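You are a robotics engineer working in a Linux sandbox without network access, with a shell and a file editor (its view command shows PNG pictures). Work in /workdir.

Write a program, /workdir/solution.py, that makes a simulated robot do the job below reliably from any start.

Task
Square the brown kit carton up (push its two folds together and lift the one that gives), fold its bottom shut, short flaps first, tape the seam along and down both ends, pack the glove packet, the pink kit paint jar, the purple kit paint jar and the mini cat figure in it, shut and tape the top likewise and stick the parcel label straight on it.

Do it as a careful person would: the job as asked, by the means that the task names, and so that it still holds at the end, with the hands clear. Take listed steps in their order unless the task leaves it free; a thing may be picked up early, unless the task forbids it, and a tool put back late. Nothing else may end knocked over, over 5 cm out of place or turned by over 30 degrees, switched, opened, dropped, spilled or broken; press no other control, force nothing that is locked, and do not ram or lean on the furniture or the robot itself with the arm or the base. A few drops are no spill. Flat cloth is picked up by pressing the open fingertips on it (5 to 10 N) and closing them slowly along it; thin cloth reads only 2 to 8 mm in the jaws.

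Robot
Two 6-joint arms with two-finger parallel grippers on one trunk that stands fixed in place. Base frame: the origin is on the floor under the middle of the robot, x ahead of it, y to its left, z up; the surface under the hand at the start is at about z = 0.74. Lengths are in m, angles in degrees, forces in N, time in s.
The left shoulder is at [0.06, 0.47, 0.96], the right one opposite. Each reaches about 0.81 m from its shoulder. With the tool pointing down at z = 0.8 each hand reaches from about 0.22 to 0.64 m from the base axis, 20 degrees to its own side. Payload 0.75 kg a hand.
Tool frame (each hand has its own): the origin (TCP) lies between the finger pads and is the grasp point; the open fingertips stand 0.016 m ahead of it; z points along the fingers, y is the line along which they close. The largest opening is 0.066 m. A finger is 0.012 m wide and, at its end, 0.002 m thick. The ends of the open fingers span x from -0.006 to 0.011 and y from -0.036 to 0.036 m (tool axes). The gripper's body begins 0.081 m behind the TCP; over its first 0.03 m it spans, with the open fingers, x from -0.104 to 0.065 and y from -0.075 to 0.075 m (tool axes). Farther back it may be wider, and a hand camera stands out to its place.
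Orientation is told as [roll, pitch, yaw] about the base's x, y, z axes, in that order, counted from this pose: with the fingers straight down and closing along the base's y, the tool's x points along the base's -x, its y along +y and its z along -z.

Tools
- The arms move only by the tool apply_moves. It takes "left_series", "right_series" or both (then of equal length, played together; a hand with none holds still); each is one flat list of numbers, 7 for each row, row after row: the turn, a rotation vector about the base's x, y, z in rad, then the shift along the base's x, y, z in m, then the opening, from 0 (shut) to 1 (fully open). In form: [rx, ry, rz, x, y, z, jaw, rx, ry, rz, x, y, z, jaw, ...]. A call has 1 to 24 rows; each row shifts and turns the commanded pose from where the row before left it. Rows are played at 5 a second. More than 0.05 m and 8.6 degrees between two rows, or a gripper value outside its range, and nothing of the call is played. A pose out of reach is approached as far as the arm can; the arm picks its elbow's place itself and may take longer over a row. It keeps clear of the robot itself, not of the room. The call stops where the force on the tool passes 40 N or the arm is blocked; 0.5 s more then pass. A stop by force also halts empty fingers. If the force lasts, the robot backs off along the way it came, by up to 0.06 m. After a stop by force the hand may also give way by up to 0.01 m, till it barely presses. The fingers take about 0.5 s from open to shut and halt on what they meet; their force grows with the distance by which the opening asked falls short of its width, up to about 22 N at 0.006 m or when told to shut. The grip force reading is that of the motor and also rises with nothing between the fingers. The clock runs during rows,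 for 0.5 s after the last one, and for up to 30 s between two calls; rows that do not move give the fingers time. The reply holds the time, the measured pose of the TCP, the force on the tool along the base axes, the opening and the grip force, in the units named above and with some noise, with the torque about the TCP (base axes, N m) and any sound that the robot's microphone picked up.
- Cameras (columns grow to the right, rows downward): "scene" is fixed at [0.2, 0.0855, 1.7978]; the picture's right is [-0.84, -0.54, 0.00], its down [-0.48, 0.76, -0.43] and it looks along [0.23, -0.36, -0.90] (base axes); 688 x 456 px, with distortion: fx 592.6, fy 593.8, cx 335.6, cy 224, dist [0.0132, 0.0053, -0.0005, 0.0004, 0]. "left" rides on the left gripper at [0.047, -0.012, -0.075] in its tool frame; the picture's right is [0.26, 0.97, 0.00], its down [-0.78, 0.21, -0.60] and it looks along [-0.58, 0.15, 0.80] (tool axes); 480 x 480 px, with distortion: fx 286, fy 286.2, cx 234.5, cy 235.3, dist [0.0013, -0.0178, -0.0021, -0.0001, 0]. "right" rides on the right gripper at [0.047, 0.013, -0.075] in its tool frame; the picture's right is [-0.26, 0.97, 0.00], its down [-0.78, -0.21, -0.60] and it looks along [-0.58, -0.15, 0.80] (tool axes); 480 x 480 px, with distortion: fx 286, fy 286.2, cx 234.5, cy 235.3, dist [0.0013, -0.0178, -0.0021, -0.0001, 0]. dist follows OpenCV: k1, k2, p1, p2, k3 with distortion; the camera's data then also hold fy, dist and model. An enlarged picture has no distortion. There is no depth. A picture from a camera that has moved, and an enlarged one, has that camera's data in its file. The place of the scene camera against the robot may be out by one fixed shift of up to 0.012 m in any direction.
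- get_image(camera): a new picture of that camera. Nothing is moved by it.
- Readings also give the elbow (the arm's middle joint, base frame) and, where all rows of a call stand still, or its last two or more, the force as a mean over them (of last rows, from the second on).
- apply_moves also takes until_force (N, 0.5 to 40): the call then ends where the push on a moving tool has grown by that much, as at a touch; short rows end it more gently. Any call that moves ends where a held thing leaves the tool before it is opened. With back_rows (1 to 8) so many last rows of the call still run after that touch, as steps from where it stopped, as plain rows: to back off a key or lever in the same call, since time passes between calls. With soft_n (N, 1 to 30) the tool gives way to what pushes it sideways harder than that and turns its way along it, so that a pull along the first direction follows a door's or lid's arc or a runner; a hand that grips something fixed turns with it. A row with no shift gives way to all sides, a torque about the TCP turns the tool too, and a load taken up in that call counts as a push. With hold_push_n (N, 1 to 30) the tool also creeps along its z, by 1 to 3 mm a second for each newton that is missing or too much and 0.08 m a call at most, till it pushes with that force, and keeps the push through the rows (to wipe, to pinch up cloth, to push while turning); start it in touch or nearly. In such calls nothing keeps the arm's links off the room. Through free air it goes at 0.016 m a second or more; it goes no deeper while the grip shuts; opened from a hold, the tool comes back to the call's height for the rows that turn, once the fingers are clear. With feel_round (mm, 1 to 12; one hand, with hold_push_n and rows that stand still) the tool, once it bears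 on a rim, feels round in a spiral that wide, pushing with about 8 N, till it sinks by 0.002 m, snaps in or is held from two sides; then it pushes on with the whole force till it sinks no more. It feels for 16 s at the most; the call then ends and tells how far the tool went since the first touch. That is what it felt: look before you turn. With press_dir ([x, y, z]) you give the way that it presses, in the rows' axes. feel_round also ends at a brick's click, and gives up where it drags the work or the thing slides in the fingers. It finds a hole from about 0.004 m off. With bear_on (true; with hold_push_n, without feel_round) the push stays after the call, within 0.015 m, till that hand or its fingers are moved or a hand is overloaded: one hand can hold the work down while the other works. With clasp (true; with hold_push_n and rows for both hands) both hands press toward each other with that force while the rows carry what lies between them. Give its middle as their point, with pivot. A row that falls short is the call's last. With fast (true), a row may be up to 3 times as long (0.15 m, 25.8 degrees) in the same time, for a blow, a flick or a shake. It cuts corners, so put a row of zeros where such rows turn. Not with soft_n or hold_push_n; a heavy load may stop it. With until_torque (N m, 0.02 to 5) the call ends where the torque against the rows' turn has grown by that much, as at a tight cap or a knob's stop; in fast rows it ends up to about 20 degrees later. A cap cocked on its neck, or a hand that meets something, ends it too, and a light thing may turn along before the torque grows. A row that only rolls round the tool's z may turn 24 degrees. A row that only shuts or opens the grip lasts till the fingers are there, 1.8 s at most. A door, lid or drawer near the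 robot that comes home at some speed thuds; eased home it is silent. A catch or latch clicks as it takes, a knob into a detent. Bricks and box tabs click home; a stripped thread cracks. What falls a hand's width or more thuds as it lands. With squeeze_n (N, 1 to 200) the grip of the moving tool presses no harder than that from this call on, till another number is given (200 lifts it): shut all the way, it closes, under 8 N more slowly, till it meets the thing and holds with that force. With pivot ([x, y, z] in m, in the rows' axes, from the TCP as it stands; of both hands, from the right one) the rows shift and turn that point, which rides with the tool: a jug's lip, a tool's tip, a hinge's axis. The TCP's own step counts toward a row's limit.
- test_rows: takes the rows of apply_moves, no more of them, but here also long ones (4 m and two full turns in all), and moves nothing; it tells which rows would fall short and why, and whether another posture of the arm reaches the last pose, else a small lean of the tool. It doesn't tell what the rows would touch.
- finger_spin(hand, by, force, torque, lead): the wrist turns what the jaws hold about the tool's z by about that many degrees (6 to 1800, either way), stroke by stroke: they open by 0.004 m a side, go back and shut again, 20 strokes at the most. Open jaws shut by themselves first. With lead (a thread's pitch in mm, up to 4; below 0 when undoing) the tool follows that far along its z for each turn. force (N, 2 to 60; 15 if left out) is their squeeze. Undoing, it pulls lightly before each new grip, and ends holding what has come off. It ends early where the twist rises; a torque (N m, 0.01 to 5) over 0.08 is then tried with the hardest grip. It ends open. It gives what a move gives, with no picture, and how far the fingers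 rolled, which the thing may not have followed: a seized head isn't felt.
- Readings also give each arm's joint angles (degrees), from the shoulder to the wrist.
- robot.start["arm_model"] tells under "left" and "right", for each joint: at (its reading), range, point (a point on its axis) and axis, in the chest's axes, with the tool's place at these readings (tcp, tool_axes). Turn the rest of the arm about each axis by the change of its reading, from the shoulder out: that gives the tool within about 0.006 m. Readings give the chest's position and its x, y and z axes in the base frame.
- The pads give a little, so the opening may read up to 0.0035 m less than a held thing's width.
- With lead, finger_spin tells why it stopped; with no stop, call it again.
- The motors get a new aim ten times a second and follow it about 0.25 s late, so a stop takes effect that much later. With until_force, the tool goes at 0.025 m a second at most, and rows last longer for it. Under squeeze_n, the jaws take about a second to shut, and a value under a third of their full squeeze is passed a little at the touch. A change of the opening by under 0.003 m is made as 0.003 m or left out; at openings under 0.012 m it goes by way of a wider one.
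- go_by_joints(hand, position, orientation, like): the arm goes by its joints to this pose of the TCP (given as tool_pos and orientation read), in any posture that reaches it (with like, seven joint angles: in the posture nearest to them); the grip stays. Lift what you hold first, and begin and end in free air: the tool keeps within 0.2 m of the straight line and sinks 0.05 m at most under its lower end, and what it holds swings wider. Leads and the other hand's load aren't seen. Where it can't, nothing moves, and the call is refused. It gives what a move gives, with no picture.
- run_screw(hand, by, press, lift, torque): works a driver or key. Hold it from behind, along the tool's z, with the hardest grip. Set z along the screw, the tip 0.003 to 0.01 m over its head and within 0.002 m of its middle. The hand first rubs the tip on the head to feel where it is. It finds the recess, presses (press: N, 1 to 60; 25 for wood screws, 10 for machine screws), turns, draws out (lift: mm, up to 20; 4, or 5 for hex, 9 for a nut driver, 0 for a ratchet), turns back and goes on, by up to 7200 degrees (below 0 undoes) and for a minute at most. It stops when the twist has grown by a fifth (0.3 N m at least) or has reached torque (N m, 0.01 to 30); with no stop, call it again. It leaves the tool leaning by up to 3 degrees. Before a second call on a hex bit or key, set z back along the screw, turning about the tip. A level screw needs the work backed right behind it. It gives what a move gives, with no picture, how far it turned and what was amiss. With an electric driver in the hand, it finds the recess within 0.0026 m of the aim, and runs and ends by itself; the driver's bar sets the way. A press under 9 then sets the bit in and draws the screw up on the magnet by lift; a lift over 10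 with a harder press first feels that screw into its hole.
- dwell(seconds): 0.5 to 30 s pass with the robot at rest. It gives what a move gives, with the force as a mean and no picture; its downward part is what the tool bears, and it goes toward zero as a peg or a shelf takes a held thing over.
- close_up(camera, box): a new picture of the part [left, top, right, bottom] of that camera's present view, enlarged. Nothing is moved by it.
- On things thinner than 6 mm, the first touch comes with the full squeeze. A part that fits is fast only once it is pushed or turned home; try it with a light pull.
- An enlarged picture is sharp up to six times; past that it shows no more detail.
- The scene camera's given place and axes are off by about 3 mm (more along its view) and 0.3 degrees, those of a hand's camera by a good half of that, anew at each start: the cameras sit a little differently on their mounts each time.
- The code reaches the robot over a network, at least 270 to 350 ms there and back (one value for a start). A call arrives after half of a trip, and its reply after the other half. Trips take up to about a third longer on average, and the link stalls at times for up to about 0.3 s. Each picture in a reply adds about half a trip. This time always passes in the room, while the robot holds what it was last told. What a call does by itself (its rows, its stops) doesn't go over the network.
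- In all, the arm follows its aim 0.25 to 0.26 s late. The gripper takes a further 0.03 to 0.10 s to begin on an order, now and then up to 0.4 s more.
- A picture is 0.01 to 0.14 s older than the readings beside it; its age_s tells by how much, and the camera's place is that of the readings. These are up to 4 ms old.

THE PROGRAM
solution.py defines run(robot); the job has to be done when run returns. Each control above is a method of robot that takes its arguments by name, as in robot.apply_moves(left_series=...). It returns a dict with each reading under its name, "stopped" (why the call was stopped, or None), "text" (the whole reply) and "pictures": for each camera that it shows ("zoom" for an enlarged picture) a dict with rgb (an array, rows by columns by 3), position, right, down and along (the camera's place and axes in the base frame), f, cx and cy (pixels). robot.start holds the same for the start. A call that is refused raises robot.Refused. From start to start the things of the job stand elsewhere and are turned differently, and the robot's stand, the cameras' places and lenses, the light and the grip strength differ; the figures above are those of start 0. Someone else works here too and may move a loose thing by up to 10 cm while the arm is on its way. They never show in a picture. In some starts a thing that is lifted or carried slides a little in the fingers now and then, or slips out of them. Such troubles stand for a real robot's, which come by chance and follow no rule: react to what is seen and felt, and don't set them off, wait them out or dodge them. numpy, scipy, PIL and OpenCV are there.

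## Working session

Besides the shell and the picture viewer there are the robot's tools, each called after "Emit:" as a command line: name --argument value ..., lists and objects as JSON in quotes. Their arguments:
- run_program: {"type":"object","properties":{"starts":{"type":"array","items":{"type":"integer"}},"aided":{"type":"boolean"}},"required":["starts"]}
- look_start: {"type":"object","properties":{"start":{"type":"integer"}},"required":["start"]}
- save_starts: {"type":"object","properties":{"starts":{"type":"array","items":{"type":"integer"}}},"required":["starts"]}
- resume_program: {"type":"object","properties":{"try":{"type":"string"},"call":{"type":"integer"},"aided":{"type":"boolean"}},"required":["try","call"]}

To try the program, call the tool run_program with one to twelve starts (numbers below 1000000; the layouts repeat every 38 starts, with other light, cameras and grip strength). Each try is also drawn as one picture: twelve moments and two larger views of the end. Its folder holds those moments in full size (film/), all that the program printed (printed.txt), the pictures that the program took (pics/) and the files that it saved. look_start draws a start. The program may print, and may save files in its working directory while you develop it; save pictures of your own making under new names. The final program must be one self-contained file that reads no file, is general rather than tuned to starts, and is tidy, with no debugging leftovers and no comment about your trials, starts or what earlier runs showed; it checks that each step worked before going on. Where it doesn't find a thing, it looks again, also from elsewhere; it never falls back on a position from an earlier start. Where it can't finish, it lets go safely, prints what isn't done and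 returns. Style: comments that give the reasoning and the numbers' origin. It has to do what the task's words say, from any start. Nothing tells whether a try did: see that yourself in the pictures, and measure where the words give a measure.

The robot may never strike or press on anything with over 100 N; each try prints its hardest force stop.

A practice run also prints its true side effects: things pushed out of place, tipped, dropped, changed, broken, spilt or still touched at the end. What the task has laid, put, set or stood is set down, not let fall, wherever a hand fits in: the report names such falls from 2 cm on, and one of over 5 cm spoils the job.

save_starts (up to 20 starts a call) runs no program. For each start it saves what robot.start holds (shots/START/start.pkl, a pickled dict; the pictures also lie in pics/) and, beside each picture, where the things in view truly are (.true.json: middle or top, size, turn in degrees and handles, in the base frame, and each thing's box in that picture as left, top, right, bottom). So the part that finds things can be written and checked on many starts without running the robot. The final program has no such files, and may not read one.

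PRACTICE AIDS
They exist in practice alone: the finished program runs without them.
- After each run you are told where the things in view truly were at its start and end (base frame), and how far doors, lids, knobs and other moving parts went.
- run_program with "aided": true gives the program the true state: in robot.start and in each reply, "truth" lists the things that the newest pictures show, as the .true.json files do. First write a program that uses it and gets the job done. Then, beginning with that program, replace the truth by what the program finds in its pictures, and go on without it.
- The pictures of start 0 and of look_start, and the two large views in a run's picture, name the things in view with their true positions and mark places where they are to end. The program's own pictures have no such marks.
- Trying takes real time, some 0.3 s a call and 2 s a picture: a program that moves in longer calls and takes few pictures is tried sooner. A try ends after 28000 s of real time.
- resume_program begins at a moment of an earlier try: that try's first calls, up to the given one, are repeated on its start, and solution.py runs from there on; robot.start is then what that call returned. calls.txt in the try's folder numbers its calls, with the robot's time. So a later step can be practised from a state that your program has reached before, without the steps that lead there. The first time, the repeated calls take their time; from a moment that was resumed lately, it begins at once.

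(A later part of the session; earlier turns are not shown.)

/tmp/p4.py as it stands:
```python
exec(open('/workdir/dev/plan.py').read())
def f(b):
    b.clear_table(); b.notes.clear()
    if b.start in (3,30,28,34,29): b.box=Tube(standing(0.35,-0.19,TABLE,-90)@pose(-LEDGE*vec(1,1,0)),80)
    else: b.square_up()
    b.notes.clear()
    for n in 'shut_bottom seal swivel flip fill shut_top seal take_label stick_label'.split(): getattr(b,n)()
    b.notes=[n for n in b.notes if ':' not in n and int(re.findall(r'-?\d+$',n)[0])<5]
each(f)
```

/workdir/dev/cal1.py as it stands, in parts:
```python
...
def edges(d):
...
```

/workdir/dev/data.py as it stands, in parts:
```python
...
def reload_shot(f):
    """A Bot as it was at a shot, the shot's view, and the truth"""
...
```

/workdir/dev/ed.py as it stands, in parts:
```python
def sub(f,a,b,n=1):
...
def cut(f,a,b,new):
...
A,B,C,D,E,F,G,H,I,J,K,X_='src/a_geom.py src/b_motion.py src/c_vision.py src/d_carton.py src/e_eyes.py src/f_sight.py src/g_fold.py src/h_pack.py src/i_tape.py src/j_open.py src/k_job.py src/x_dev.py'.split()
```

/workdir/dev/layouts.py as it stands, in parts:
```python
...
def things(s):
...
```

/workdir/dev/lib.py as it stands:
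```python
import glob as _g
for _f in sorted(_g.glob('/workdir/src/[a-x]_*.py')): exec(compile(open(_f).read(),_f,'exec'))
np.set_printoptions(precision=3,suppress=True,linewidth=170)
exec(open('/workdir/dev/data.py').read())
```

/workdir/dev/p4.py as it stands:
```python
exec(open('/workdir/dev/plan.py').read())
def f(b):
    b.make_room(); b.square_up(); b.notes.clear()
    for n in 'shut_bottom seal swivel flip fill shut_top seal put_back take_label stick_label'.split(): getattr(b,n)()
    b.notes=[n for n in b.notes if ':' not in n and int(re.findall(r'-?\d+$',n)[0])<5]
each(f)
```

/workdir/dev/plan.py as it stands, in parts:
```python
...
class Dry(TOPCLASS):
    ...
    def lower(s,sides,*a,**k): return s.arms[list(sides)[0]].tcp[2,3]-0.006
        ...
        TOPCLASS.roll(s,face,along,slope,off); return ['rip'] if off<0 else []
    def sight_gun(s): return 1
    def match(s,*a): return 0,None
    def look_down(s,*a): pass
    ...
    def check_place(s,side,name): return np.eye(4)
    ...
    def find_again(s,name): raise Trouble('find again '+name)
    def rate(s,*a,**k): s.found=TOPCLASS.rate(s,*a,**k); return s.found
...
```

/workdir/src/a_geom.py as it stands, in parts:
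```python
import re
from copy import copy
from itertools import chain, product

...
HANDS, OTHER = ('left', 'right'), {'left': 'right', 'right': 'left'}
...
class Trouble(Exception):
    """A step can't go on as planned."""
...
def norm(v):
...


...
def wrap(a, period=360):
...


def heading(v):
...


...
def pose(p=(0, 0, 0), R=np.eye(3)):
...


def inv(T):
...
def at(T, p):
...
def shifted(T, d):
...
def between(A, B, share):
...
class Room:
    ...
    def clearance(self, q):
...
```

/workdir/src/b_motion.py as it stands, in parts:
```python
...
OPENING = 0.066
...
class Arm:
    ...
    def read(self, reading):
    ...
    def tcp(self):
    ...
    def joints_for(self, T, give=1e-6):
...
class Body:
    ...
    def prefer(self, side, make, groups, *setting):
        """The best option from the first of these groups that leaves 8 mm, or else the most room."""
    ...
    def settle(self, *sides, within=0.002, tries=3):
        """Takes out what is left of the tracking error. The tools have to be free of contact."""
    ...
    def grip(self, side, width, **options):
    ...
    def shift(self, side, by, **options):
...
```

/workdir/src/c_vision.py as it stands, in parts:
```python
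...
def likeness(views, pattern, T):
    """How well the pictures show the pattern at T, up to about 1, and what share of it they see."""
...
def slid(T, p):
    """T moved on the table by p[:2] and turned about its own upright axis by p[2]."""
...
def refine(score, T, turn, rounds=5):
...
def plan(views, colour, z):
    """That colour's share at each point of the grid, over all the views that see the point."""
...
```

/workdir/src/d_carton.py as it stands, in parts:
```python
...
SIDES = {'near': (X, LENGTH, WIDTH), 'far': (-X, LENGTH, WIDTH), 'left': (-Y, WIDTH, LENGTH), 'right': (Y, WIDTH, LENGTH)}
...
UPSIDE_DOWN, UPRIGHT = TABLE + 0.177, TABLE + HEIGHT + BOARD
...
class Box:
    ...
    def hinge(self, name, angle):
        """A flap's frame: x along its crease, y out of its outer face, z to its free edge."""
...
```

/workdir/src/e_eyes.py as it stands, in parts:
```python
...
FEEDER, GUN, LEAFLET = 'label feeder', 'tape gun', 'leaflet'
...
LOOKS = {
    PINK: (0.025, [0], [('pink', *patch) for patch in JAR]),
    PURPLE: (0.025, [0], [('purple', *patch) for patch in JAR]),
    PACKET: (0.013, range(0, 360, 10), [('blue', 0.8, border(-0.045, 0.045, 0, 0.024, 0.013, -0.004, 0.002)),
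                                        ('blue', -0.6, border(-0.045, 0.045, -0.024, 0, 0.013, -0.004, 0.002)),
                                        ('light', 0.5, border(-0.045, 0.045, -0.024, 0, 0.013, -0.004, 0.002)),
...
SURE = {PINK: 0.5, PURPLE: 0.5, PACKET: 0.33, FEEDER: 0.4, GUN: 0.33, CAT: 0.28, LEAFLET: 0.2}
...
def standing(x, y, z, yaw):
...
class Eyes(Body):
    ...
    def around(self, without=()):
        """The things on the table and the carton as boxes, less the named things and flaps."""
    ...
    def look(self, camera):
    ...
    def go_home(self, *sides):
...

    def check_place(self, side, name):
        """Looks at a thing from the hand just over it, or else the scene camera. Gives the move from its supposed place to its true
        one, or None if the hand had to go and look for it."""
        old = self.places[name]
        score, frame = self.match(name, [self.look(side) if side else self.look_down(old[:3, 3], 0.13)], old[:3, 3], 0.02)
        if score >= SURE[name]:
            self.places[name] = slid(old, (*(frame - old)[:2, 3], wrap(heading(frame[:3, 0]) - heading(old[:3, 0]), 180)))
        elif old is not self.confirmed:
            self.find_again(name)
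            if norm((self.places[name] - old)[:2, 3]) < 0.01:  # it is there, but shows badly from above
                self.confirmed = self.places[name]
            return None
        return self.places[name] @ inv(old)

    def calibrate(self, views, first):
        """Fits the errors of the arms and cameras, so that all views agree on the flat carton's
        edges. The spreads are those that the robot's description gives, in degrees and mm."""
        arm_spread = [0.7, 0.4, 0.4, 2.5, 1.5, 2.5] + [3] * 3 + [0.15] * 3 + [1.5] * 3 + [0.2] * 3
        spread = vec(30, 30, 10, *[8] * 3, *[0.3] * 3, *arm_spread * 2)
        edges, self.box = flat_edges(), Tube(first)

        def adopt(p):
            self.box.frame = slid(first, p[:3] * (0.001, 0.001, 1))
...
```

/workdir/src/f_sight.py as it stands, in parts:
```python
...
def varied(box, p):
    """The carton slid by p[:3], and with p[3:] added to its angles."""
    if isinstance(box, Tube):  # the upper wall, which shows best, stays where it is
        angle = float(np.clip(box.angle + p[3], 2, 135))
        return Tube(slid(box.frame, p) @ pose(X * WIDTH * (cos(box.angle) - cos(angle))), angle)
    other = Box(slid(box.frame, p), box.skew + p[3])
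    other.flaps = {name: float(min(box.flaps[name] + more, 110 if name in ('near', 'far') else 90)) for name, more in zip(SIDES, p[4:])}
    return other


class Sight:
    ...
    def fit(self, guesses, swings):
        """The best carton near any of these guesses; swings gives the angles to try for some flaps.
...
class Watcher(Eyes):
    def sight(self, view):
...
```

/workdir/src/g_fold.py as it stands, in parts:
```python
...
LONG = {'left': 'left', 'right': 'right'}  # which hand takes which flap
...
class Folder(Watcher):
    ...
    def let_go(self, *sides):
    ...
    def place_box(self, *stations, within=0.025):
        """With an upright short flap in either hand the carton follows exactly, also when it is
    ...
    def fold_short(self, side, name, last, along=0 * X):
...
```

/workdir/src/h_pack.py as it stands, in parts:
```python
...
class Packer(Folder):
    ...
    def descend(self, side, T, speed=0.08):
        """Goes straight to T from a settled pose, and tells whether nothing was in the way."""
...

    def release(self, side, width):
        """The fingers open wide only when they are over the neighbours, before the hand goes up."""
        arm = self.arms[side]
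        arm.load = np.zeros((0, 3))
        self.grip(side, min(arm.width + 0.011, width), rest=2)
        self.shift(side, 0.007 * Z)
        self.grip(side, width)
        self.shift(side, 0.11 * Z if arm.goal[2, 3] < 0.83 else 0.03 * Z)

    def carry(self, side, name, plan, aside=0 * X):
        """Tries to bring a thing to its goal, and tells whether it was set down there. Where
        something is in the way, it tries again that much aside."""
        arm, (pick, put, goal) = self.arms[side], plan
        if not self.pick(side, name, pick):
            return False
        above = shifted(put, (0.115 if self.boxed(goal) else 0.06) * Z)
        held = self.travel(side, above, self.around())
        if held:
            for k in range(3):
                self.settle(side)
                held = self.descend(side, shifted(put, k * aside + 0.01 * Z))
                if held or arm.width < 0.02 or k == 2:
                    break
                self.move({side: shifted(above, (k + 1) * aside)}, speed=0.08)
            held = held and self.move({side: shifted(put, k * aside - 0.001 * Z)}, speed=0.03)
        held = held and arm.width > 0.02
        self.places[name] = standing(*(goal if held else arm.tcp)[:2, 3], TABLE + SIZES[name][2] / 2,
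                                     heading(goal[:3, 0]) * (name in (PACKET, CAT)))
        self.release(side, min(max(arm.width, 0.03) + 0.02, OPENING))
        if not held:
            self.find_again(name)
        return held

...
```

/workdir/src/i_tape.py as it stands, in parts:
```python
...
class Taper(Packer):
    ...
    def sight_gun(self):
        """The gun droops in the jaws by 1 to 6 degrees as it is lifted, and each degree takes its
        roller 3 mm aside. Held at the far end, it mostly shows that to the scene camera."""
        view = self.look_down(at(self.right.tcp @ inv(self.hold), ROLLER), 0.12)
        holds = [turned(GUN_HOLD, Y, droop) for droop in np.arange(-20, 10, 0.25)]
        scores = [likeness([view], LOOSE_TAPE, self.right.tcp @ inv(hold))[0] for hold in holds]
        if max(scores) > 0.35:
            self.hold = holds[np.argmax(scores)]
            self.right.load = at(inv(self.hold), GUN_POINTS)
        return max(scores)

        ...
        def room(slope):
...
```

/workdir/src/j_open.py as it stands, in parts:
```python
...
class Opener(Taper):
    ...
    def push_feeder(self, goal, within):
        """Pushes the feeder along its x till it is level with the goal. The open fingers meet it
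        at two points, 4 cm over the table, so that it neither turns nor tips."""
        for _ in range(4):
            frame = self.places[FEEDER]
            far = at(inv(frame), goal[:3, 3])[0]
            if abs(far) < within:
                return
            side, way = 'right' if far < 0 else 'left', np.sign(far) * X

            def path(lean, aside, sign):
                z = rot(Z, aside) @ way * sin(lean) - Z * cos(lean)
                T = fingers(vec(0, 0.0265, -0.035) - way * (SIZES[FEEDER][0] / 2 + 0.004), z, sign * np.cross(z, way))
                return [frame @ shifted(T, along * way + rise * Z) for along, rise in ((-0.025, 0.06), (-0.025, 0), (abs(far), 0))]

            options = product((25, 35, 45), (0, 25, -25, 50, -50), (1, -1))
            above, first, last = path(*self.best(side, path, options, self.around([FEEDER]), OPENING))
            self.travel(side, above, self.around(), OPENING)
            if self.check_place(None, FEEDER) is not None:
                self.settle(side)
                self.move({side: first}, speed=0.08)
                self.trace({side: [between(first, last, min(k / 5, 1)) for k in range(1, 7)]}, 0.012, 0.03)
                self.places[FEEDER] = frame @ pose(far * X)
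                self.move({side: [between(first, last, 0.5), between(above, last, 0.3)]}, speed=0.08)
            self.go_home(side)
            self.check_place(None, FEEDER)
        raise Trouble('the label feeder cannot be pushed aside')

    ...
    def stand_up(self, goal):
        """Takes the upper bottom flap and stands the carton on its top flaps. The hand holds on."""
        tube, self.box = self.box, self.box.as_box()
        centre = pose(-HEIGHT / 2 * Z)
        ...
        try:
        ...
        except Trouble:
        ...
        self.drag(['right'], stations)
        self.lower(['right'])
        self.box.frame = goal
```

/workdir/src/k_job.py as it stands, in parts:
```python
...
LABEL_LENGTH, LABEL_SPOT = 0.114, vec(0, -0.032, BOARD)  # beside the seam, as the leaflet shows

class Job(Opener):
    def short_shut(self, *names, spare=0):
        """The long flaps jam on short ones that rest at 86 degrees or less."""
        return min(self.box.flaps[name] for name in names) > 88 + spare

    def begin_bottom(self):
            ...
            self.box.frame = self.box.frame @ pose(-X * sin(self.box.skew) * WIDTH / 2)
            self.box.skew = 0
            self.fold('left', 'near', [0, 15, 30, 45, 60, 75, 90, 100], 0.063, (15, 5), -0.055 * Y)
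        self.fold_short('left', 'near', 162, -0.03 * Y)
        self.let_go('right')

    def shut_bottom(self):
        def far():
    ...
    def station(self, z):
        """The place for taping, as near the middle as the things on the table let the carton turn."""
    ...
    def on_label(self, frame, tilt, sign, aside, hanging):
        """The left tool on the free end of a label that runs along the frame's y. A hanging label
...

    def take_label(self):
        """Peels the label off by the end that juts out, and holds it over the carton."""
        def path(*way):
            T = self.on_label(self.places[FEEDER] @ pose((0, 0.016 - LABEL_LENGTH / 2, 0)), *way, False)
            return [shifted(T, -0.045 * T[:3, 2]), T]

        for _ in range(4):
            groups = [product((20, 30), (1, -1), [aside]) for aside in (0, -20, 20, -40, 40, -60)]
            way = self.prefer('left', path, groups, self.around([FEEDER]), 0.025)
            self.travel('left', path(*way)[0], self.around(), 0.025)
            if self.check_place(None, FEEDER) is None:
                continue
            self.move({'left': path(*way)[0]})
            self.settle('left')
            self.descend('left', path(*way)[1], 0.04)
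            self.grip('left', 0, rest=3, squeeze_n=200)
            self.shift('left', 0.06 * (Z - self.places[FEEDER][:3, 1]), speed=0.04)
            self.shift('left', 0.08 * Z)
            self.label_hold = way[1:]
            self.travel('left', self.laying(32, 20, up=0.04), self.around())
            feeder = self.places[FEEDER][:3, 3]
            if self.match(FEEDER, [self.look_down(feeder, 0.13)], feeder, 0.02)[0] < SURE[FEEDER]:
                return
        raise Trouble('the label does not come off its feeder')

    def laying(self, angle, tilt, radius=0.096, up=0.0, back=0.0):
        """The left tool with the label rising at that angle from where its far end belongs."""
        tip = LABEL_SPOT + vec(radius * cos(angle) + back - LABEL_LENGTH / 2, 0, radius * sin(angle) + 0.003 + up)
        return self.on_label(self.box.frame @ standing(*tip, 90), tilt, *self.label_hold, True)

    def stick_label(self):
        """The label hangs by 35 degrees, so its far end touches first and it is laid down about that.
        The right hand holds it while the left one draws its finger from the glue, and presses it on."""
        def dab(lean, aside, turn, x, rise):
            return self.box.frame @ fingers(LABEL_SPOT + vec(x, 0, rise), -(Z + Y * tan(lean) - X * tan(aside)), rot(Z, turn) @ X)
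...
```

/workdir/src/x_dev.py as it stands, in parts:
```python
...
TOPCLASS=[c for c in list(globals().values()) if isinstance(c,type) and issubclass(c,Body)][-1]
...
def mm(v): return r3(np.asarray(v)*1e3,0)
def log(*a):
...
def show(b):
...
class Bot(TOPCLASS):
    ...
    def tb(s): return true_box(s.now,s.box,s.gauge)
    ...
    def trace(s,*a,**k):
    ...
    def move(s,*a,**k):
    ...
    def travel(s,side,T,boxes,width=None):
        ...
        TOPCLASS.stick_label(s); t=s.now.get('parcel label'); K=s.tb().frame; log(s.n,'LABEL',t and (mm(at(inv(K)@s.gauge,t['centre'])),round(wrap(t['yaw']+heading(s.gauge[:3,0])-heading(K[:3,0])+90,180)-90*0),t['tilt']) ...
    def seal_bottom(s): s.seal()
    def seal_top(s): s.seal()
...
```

```bash
cd /workdir
python3 - <<'E'
exec(open('dev/ed.py').read())
# A
sub(J,'''                self.trace({side: [between(first, last, min(k / 5, 1)) for k in range(1, 7)]}, 0.012, 0.03)
                self.places[FEEDER] = frame @ pose(far * X)
                self.move({side: [between(first, last, 0.5), between(above, last, 0.3)]}, speed=0.08)
''','''                # The stretched arm yields by 35 mm under the 5 N that it takes.
                self.trace({side: [between(first, last, min(k / 8, 1)) for k in range(1, 12)]}, 0.045, 0.03)
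                self.places[FEEDER] = frame @ pose(way * (at(inv(frame), self.arms[side].tcp[:3, 3]) - at(inv(frame), first[:3, 3]) - 0.025 * way) @ way)
                self.move({side: [between(first, last, 0.2), between(above, last, 0.2)]}, speed=0.06)
''')
sub(J,"self.places[FEEDER] = frame @ pose(way * (at(inv(frame), self.arms[side].tcp[:3, 3]) - at(inv(frame), first[:3, 3]) - 0.025 * way) @ way)",
 "self.places[FEEDER] = frame @ pose(way * ((self.arms[side].tcp - first)[:3, 3] @ frame[:3, :3] @ way - 0.025))")
cut(E,"    def check_place(self, side, name):","    def calibrate",'''    def check_place(self, side, name):
        """Looks at a thing from the hand just over it, or else from the scene camera. Gives the move
        from its supposed place to its true one, or None if the way to it has to be planned anew."""
        old = self.places[name]
        view, radius = (self.look(side), 0.02) if side else (self.look_down(old[:3, 3], 0.17), 0.11)
        score, frame = self.match(name, [view], old[:3, 3], radius)
        if score >= SURE[name]:
            self.places[name] = slid(old, (*(frame - old)[:2, 3], wrap(heading(frame[:3, 0]) - heading(old[:3, 0]), 180)))
        elif old is not self.confirmed:
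            self.find_again(name)
            if norm((self.places[name] - old)[:2, 3]) < 0.01:  # it is there, but shows badly from above
                self.confirmed = self.places[name]
            return None
        return self.places[name] @ inv(old) if norm((self.places[name] - old)[:2, 3]) < 0.025 else None

''')
# B
sub(F,'''    other.flaps = {name: float(min(box.flaps[name] + more, 110 if name in ('near', 'far') else 90)) for name, more in zip(SIDES, p[4:])}
''','''    for name, more in zip(SIDES, p[4:]):
        # An upright short flap may be seen edge on, and must not be fitted to other edges.
        limits = (-90, 90) if name in LONG else (-12, 12) if abs(box.flaps[name]) < 15 else (-90, 110)
        other.flaps[name] = float(np.clip(box.flaps[name] + more, *limits))
''')
# C
sub(J,"        self.lower(['right'])\n        self.box.frame = goal\n","        self.lower(['right'])\n        self.box.frame = shifted(goal, self.right.lag * (1, 1, 0))\n")
sub(K,'''            self.box.skew = 0
''','''            self.box.skew = 0
            # The held flap is bent outward, or the short one would jam on it as the carton gives.
            self.move({'right': self.box.hinge('left', -8) @ inv(self.box.hinge('left', self.box.flaps['left'])) @ self.right.goal})
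            self.box.flaps['left'] = -8
''')
sub(K,'''        self.fold_short('left', 'near', 162, -0.03 * Y)
        self.let_go('right')
''','''        self.fold_short('left', 'near', 162, -0.03 * Y)
        self.let_go('right')
        self.box.flaps['left'] = 0
''')
# D
sub(H,'''        held = self.travel(side, above, self.around())
        if held:
''','''        try:
            held = self.rise_clear(side) and self.travel(side, above, self.around())
        except Trouble:  # it goes back to where it came from
            held, above, put, goal = True, arm.goal, pick, start
        if held:
''')
sub(H,"        arm, (pick, put, goal) = self.arms[side], plan\n","        arm, start, (pick, put, goal) = self.arms[side], self.places[name], plan\n")
sub(H,"    def release(self, side, width):",'''    def rise_clear(self, side):
        """Lifts the load over its neighbours, as the arm sags when it sets out sideways."""
        arm = self.arms[side]
        heights = [(self.room(side, self.around()).clearance(q), rise) for rise in (0, 0.02, 0.04)
                   for q in [arm.joints_for(shifted(arm.goal, rise * Z), 0.002)] if q is not None]
        rise = max(heights, key=lambda height: min(height[0], 0.025) - 0.1 * height[1], default=(0, 0))[1]
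        return not rise or self.shift(side, rise * Z)

    def release(self, side, width):''')
# F
sub(I,"if max(scores) > 0.35:","if max(scores) > 0.5:")
# E
cut(K,"    def take_label(self):","    def laying(",'''    def take_label(self):
        """Peels the label off by the end that juts out, and holds it over the carton."""
        def path(*way):
            T = self.on_label(self.places[FEEDER] @ pose((0, 0.016 - LABEL_LENGTH / 2, 0)), *way, False)
            return [shifted(T, -0.045 * T[:3, 2]), T]

        def can_lay(way):
            self.label_hold = way[1:]
            poses = [self.laying(32, 20, up=0.04), self.laying(1, 26), self.laying(1, 26, up=0.03, back=0.09)]
            return self.rate('left', [poses], self.things())[0] > 0.003

        for attempt in range(5):
            groups = [list(filter(can_lay, product((20, 30), (1, -1), [aside]))) for aside in (0, -20, 20, -40, 40, -60)]
            if not attempt and max(self.rate('left', [path(*way) for way in group], self.around([FEEDER]), 0.025)[0] for group in groups) < 0.004:
                self.place_box(self.station(UPRIGHT), within=0.012)
                continue
            way = self.prefer('left', path, groups, self.around([FEEDER]), 0.025)
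            self.travel('left', path(*way)[0], self.around(), 0.025)
            if self.check_place(None, FEEDER) is None:
                continue
            self.move({'left': path(*way)[0]})
            self.settle('left')
            self.descend('left', path(*way)[1], 0.04)
            self.grip('left', 0, rest=3, squeeze_n=200)
            self.shift('left', 0.06 * (Z - self.places[FEEDER][:3, 1]), speed=0.04)
            self.shift('left', 0.08 * Z)
            self.label_hold = way[1:]
            self.travel('left', self.laying(32, 20, up=0.04), self.around())
            feeder = self.places[FEEDER][:3, 3]
            if self.match(FEEDER, [self.look_down(feeder, 0.13)], feeder, 0.02)[0] < SURE[FEEDER]:
                return
        raise Trouble('the label does not come off its feeder')

''')
s=open(K).read()
s+='''        self.check_label()

    def check_label(self):
        spot = self.box.frame @ standing(*LABEL_SPOT, 90)
        score = lambda T: likeness([self.overview], LABEL, T)[0]
        label = refine(score, max((slid(spot, p) for p in product(*[(-0.012, -0.006, 0, 0.006, 0.012)] * 2, (-8, 0, 8))), key=score), 3)
        if score(label) < 0.25 or abs(wrap(heading(label[:3, 0]) - heading(spot[:3, 0]))) > 6:
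            raise Trouble('the label is not seen to lie straight on the carton')
        return score(label), label

    def give_up(self):
        """Sets down what the hands hold and takes them out of the way, as far as that can be done."""
        def set_down():
            for side, arm in self.arms.items():
                if len(arm.load) and (side == 'left' or self.gun_home is None):
                    self.lower([side], 2, 0.25)
                    self.release(side, OPENING)

        for step in (set_down, self.withdraw, self.put_back, lambda: self.go_home(*HANDS)):
            with suppress(Exception):
                step()


def run(robot):
    job = Job(robot)
    stages = [('finding the things', [job.survey]),
              ('squaring the carton up', [job.make_room, job.square_up]),
              ('folding its bottom shut', [job.shut_bottom]),
              ('taping the bottom', [job.seal]),
              ('packing the four things', [job.swivel, job.flip, job.fill]),
              ('shutting and taping the top', [job.shut_top, job.seal]),
              ('putting back what was moved aside', [job.put_back]),
              ('sticking the label on straight', [job.take_label, job.stick_label])]
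    for done, (_, steps) in enumerate(stages):
        try:
            for step in steps:
                step()
        except Exception as trouble:  # whatever the cause, the hands have to let go
            job.give_up()
            print(f"Stopped: {trouble}. Not done: {', '.join(name for name, _ in stages[done:])}.")
            return
    print('The carton is packed, taped and labelled.')
'''
open(K,'w').write(s)
sub(K,"\n\nclass Job(","\nLABEL = LOOKS[FEEDER][2][:2]\n\n\nclass Job(")
sub(A,"from copy import copy\nfrom itertools import chain, product","from contextlib import suppress\nfrom copy import copy\nfrom itertools import product")
sub(X_,"    def seal_bottom(s)","    def check_label(s): r=TOPCLASS.check_label(s); log(s.n,f'label seen {r[0]:.2f}',mm(at(inv(s.box.frame),r[1][:3,3])))\n    def seal_bottom(s)")
sub('dev/plan.py',"    def sight_gun(s)","    def check_label(s): pass\n    def sight_gun(s)")
E
grep -n "chain(" src/*.py; sed -n 1,12p src/k_job.py; cat > /tmp/t1.py <<'E'
exec(open('/workdir/dev/lib.py').read())
for r in ('113_start1','113_start5','113_start16','113_start28','109_start7','109_start15','113_start34'):
    f=sorted(glob.glob(f'runs/{r}/shot_*.pkl'))[-1]
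    b,v=reload_shot(f); b.overview=v
    try: s,L=Job.check_label(b); print(r,round(s,2),mm(at(inv(b.box.frame),L[:3,3])),round(wrap(heading(L[:3,0])-heading(b.box.frame[:3,0])-90),1))
    except Trouble as e: print(r,e)
b,v=reload_shot('runs/113_start10/shot_0599.pkl'); print(show(b.sight(v).fit([b.box],{})),show(b.tb()))
E
python3 /tmp/t1.py; time OMP_NUM_THREADS=1 timeout 500 python3 dev/p4.py 34 19 22 23 25 26 33 36 3 27
```

```text
# ---------------------------------------------------------------- the job
# The gun reaches both ends and the seam only with the carton near one place and heading. It is
# turned over where both hands meet its long walls head on, and packed where the left hand
# comes down into it upright.

TAPING = (0.36, -0.115, 125)
CLASP = 0.078  # how far below the shut bottom the hands hold the carton: level with its weight
LABEL_LENGTH, LABEL_SPOT = 0.114, vec(0, -0.032, BOARD)  # beside the seam, as the leaflet shows

LABEL = LOOKS[FEEDER][2][:2]


113_start1 0.84 [2, -36, 3] -0.8
113_start5 0.71 [-3, -33, 3] 0.8
113_start16 0.71 [-1, -34, 3] 1.3
113_start28 0.72 [-3, -34, 3] 0.2
109_start7 0.69 [0, -27, 3] -0.6
109_start15 0.66 [-3, -27, 3] -0.4
113_start34 the label is not seen to lie straight on the carton
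[404, -121, 845] h177.1 sk-2.7 n11 f3 l0 r1 [401, -120, 844] h177.6 sk-2.5 n0 f1 l1 r-1
34   [682 calls 3348 rows 53s]
19   [712 calls 3310 rows 17s]
22   [670 calls 3166 rows 20s]
23   [691 calls 3231 rows 18s]
25   [677 calls 3218 rows 16s]
26   [674 calls 3166 rows 15s]
33   [731 calls 3480 rows 19s]
36   [665 calls 3122 rows 16s]
3   [761 calls 3694 rows 31s]
27   [689 calls 3217 rows 17s]
real	1m57.230s
user	3m40.901s
sys	0m0.093s
```

```bash
cd /workdir; ls; ls src exp dev | head -120; wc src/*
```

```text
dev
exp
old
pics
runs
shots
solution.py
src
src_old
start0
v
dev:
boxshots.pkl
cal1.py
cal35.pkl
data.py
db.pkl
db.py
design.py
dry.py
ed.py
fit1.py
fit2.py
hm.py
l1.py
last.sh
layouts.py
lib.py
logs.sh
mk.py
mont.py
mv.sh
p4.py
p8.py
plan.py
rect.py
rel.py
s1.py
s2.py
s3.py
s4.py
s5.py
v1.py
v2.py
v3.py
v4.py
v5.py

exp:
e1.py
e10.py
e11.py
e12.py
e13.py
e14.py
e15.py
e16.py
e17.py
e18.py
e19.py
e2.py
e20.py
e21.py
e22.py
e23.py
e24.py
e25.py
e26.py
e27.py
e28.py
e29.py
e3.py
e30.py
e31.py
e32.py
e33.py
e34.py
e35.py
e36.py
e37.py
e38.py
e39.py
e4.py
e40.py
e41.py
e42.py
e43.py
e44.py
e5.py
e6.py
e7.py
e8.py
e9.py
f1.py
f2.py
f3.py
f4.py
f5.py
f6.py
f7.py
f8.py
f9.py
g1.py
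g2.py
g3.py
g4.py

src:
a_geom.py
b_motion.py
c_vision.py
d_carton.py
e_eyes.py
f_sight.py
g_fold.py
h_pack.py
i_tape.py
j_open.py
k_job.py
x_dev.py
   279   1589  10998 src/a_geom.py
   284   1838  14482 src/b_motion.py
   279   1981  14031 src/c_vision.py
    88    684   4666 src/d_carton.py
   273   2002  16581 src/e_eyes.py
   127   1016   7791 src/f_sight.py
   224   1714  13284 src/g_fold.py
   158   1235   9217 src/h_pack.py
   201   1375  10968 src/i_tape.py
   238   1851  14120 src/j_open.py
   242   1536  13334 src/k_job.py
   178   1004  13640 src/x_dev.py
  2571  17825 143112 total
```

```bash
cd /workdir; cat exp/f3.py; cat dev/mk.py; cat src/k_job.py
```

```text
def run(robot):
    b=Bot(robot,STATES); b.steps(*ALL)
"""mk.py exp/file.py [run_dir ckname]...: builds solution.py from src/[a-w]*.py + the dev helpers + an experiment"""
import sys,pickle,base64,glob,zlib
src=''.join(open(f).read() for f in sorted(glob.glob('src/[a-x]_*.py'))); S=[]
for run,ck in zip(sys.argv[2::2],sys.argv[3::2]):
    for d in sorted(glob.glob(f'runs/{run}')+glob.glob(f'runs/{run}_*')):
        for f in glob.glob(f'{d}/ck_{ck}.pkl'):
            S.append(pickle.load(open(f,'rb'))); print('resume',d,'call',S[-1]['n'])
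src+=f'STATES=pickle.loads(zlib.decompress(base64.b64decode({base64.b64encode(zlib.compress(pickle.dumps(S)))!r})))\n'
open('solution.py','w').write(src+open(sys.argv[1]).read())
# ---------------------------------------------------------------- the job
# The gun reaches both ends and the seam only with the carton near one place and heading. It is
# turned over where both hands meet its long walls head on, and packed where the left hand
# comes down into it upright.

TAPING = (0.36, -0.115, 125)
CLASP = 0.078  # how far below the shut bottom the hands hold the carton: level with its weight
LABEL_LENGTH, LABEL_SPOT = 0.114, vec(0, -0.032, BOARD)  # beside the seam, as the leaflet shows

LABEL = LOOKS[FEEDER][2][:2]


class Job(Opener):
    def short_shut(self, *names, spare=0):
        """The long flaps jam on short ones that rest at 86 degrees or less."""
        return min(self.box.flaps[name] for name in names) > 88 + spare

    def begin_bottom(self):
        if isinstance(self.box, Tube):
            self.stand_up(standing(max(0.335, self.front + 0.065), -0.07, UPSIDE_DOWN, 92))
        else:
            self.pinch('right', 'left')
        if self.box.flaps['near'] < 30:
            # Pushed next to the wall that is held, the first flap squares the carton instead of shearing it.
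            self.box.frame = self.box.frame @ pose(-X * sin(self.box.skew) * WIDTH / 2)
            self.box.skew = 0
            # The held flap is bent outward, or the short one would jam on it as the carton gives.
            self.move({'right': self.box.hinge('left', -8) @ inv(self.box.hinge('left', self.box.flaps['left'])) @ self.right.goal})
            self.box.flaps['left'] = -8
            self.fold('left', 'near', [0, 15, 30, 45, 60, 75, 90, 100], 0.063, (15, 5), -0.055 * Y)
        self.fold_short('left', 'near', 162, -0.03 * Y)
        self.let_go('right')
        self.box.flaps['left'] = 0

    def shut_bottom(self):
        def far():
            self.pinch('left', 'right', leans=(-24, -12, -34))
            self.fold_short('right', 'far', 157)
            self.let_go('left')

        # The first flap comes back up by 10 degrees when the second one is pressed in.
        self.insist(self.begin_bottom, lambda: isinstance(self.box, Box) and self.short_shut('near', spare=8), 'a short bottom flap does not stay shut')
        self.insist(far, lambda: self.short_shut('far'), 'a short bottom flap does not stay shut')

    def station(self, z):
        """The place for taping, as near the middle as the things on the table let the carton turn."""
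        x, ring = max(TAPING[0], self.front + 0.09), 0.142 * RING
        places = [standing(x - nearer, TAPING[1] - aside, z, TAPING[2]) for aside in (0, 0.015, 0.03, 0.05) for nearer in (0, 0.015)]
        return max(places, key=lambda K: min(gap(ring + (*K[:2, 3], TABLE + 0.03), self.things()), 0.01))

    def tape_end(self, station):
        def step():
            self.place_box(station, within=0.04)
            self.take_gun()
            if not (self.seam_taped() and laid):
                self.tape()
                laid.append(True)
            self.return_gun()

        laid = []
        self.insist(step, lambda: self.seam_taped() and laid and self.gun_home is None, 'the tape does not hold', 4)

    def seal(self):
        """The gun only works up the end that is far from the left arm. So the carton is turned
        round after one strip, and a second one laps over the first."""
        station = self.station(self.box.frame[2, 3])
        self.insist(lambda: (self.place_box(station), self.fold_long()), lambda: min(self.box.flaps[name] for name in LONG) > 37,
                    'the long flaps do not fold', **dict.fromkeys(LONG, range(-70, 80, 4)))
        self.tape_end(station)
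        self.box.frame = self.box.frame @ pose(R=rot(Z, 180))
        self.tape_end(station)

    def clasp(self, side, frame, pitch, off):
        """The open tool with its fingertips on a long wall; frame lies between the two hands."""
        out = SIDES[side][0]
        return frame @ fingers(out * (WIDTH / 2 + BOARD + off), -out * cos(pitch) - Z * sin(pitch), X if side == 'left' else -X)

    def flip_stations(self, frame):
        """The frames between the hands as the carton goes over, each with the fingers' pitch. They
        always point down by 12 degrees at the table, to keep the hands off it, and never by more."""
        start = frame @ pose(-CLASP * Z)
        (x, y), yaw = frame[:2, 3], heading(frame[:3, 0])
        middle = standing(x + 0.02, y, 0.92, yaw)
        end = standing(x + 0.01, y, UPRIGHT - HEIGHT + CLASP + 0.008, yaw) @ pose(R=rot(Y, 180))
        rolls = [(middle @ pose(R=rot(Y, roll)), 12 * cos(roll)) for roll in range(0, 181, 15)]
        return [(start, 12), (shifted(start, 0.02 * Z), 12)] + rolls + [(end, -12)]

    def approach(self, side, frame):
        return [self.clasp(side, frame @ pose((rise - CLASP) * Z), 12, 0.02) for rise in (0.07, 0)]

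    def flip_room(self, frame):
        stations = self.flip_stations(frame)
        paths = {side: self.approach(side, frame) + [self.clasp(side, *station, 0) for station in stations[3::3]]
                 + [self.clasp(side, *stations[-1], 0.03)] for side in HANDS}
        return min(self.rate(side, [path], self.things(), 0.06)[0] for side, path in paths.items())

    def swivel(self):
        def step():
            places = [standing(x, y, UPSIDE_DOWN, yaw) for yaw in (178, 190) for x in (0.38, 0.36, 0.34) for y in (-0.12, -0.14)]
            if max(map(self.flip_room, places)) < 0.008:
                self.park_gun()
            self.slide_box(max(places, key=lambda K: min(self.flip_room(K), 0.015)))

        self.insist(step, lambda: abs(wrap(heading(self.box.frame[:3, 0]) - 184)) < 16 and self.flip_room(self.box.frame) > 0.004,
                    'there is no room to turn the carton over', 5)

    def flip(self):
        stations = self.flip_stations(self.box.frame)
        for side in HANDS:
            self.travel(side, self.approach(side, self.box.frame)[0], self.around(), 0.06)
        self.move({side: self.approach(side, self.box.frame)[1] for side in HANDS})
        self.settle(*HANDS)
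        self.move({side: self.clasp(side, *stations[0], -0.009) for side in HANDS}, speed=0.04)
        self.move({side: [self.clasp(side, *station, -0.009) for station in stations[1:]] for side in HANDS}, speed=0.08, turn=25)
        self.lower(HANDS, 2.5, 0.02)
        self.move({side: self.clasp(side, shifted(stations[-1][0], -0.006 * Z), -12, 0.03) for side in HANDS}, speed=0.04)
        self.box = Box(standing(*stations[-1][0][:2, 3], UPRIGHT, heading(self.box.frame[:3, 0])))
        self.find_box()

    def fill(self):
        self.insist(self.splay, lambda: max(self.box.flaps[name] for name in LONG) < -35, 'the long flaps do not hang outward',
                    **dict.fromkeys(LONG, range(-72, 5, 4)))
        taping = self.station(UPRIGHT)
        self.place_box(taping, standing(max(0.315, self.front + 0.055), -0.035, UPRIGHT, 90))
        self.pack()
        self.place_box(taping)

    def shut_top(self):
        def step():
            self.pinch('left', 'left')
            for name in ('far', 'near'):
                if not self.short_shut(name):
                    self.fold_short('right', name, 152)
            self.let_go('left')

        self.insist(step, lambda: self.short_shut('far', 'near'), 'a short top flap does not stay shut')

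    def on_label(self, frame, tilt, sign, aside, hanging):
        """The left tool on the free end of a label that runs along the frame's y. A hanging label
        follows the pads, so the fingers are then turned aside within their plane."""
        T = frame @ fingers(0 * X, Y * cos(tilt) - Z * sin(tilt), sign * Z)
        return turned(T, sign * T[:3, 1] if hanging else Z, aside, frame[:3, 3])

    def take_label(self):
        """Peels the label off by the end that juts out, and holds it over the carton."""
        def path(*way):
            T = self.on_label(self.places[FEEDER] @ pose((0, 0.016 - LABEL_LENGTH / 2, 0)), *way, False)
            return [shifted(T, -0.045 * T[:3, 2]), T]

        def can_lay(way):
            self.label_hold = way[1:]
            poses = [self.laying(32, 20, up=0.04), self.laying(1, 26), self.laying(1, 26, up=0.03, back=0.09)]
            return self.rate('left', [poses], self.things())[0] > 0.003

        for attempt in range(5):
            groups = [list(filter(can_lay, product((20, 30), (1, -1), [aside]))) for aside in (0, -20, 20, -40, 40, -60)]
            if not attempt and max(self.rate('left', [path(*way) for way in group], self.around([FEEDER]), 0.025)[0] for group in groups) < 0.004:
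                self.place_box(self.station(UPRIGHT), within=0.012)
                continue
            way = self.prefer('left', path, groups, self.around([FEEDER]), 0.025)
            self.travel('left', path(*way)[0], self.around(), 0.025)
            if self.check_place(None, FEEDER) is None:
                continue
            self.move({'left': path(*way)[0]})
            self.settle('left')
            self.descend('left', path(*way)[1], 0.04)
            self.grip('left', 0, rest=3, squeeze_n=200)
            self.shift('left', 0.06 * (Z - self.places[FEEDER][:3, 1]), speed=0.04)
            self.shift('left', 0.08 * Z)
            self.label_hold = way[1:]
            self.travel('left', self.laying(32, 20, up=0.04), self.around())
            feeder = self.places[FEEDER][:3, 3]
            if self.match(FEEDER, [self.look_down(feeder, 0.13)], feeder, 0.02)[0] < SURE[FEEDER]:
                return
        raise Trouble('the label does not come off its feeder')

    def laying(self, angle, tilt, radius=0.096, up=0.0, back=0.0):
        """The left tool with the label rising at that angle from where its far end belongs."""
        tip = LABEL_SPOT + vec(radius * cos(angle) + back - LABEL_LENGTH / 2, 0, radius * sin(angle) + 0.003 + up)
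        return self.on_label(self.box.frame @ standing(*tip, 90), tilt, *self.label_hold, True)

    def stick_label(self):
        """The label hangs by 35 degrees, so its far end touches first and it is laid down about that.
        The right hand holds it while the left one draws its finger from the glue, and presses it on."""
        def dab(lean, aside, turn, x, rise):
            return self.box.frame @ fingers(LABEL_SPOT + vec(x, 0, rise), -(Z + Y * tan(lean) - X * tan(aside)), rot(Z, turn) @ X)

        self.settle('left')
        self.move({'left': [self.laying(*step) for step in ((32, 20, 0.094), (20, 22, 0.095), (10, 24), (1, 26))]}, speed=0.035)
        way = self.best('right', lambda *way: [dab(*way, -0.02, 0.04), dab(*way, -0.02, 0.015)],
                        product((10, 25, 35), (0, 15, 30), range(0, 360, 45)), self.around(LONG))
        self.travel('right', dab(*way, -0.02, 0.03), self.around(), 0)
        self.settle('right')
        self.move({'right': dab(*way, -0.02, -0.008)}, speed=0.04)
        self.grip('left', 0.012, rest=2)
        self.move({'left': [self.laying(1, 26, up=0.007, back=back) for back in (0.012, 0.03)]}, speed=0.02)
        self.move({'left': self.laying(1, 26, up=0.03, back=0.09)})
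        presses = [(x, rise) for x in (0.015, 0.045, -0.045) for rise in (0.015, -0.008, 0.015)]
        self.move({'right': [dab(*way, *spot) for spot in [(-0.02, 0.015)] + presses + [(-0.045, 0.05)]]}, speed=0.04)
        self.find_box()
        self.check_label()

    def check_label(self):
        spot = self.box.frame @ standing(*LABEL_SPOT, 90)
        score = lambda T: likeness([self.overview], LABEL, T)[0]
        label = refine(score, max((slid(spot, p) for p in product(*[(-0.012, -0.006, 0, 0.006, 0.012)] * 2, (-8, 0, 8))), key=score), 3)
        if score(label) < 0.25 or abs(wrap(heading(label[:3, 0]) - heading(spot[:3, 0]))) > 6:
            raise Trouble('the label is not seen to lie straight on the carton')
        return score(label), label

    def give_up(self):
        """Sets down what the hands hold and takes them out of the way, as far as that can be done."""
        def set_down():
            for side, arm in self.arms.items():
                if len(arm.load) and (side == 'left' or self.gun_home is None):
                    self.lower([side], 2, 0.25)
                    self.release(side, OPENING)

        for step in (set_down, self.withdraw, self.put_back, lambda: self.go_home(*HANDS)):
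            with suppress(Exception):
                step()


def run(robot):
    job = Job(robot)
    stages = [('finding the things', [job.survey]),
              ('squaring the carton up', [job.make_room, job.square_up]),
              ('folding its bottom shut', [job.shut_bottom]),
              ('taping the bottom', [job.seal]),
              ('packing the four things', [job.swivel, job.flip, job.fill]),
              ('shutting and taping the top', [job.shut_top, job.seal]),
              ('putting back what was moved aside', [job.put_back]),
              ('sticking the label on straight', [job.take_label, job.stick_label])]
    for done, (_, steps) in enumerate(stages):
        try:
            for step in steps:
                step()
        except Exception as trouble:  # whatever the cause, the hands have to let go
            job.give_up()
            print(f"Stopped: {trouble}. Not done: {', '.join(name for name, _ in stages[done:])}.")
            return
    print('The carton is packed, taped and labelled.')
```

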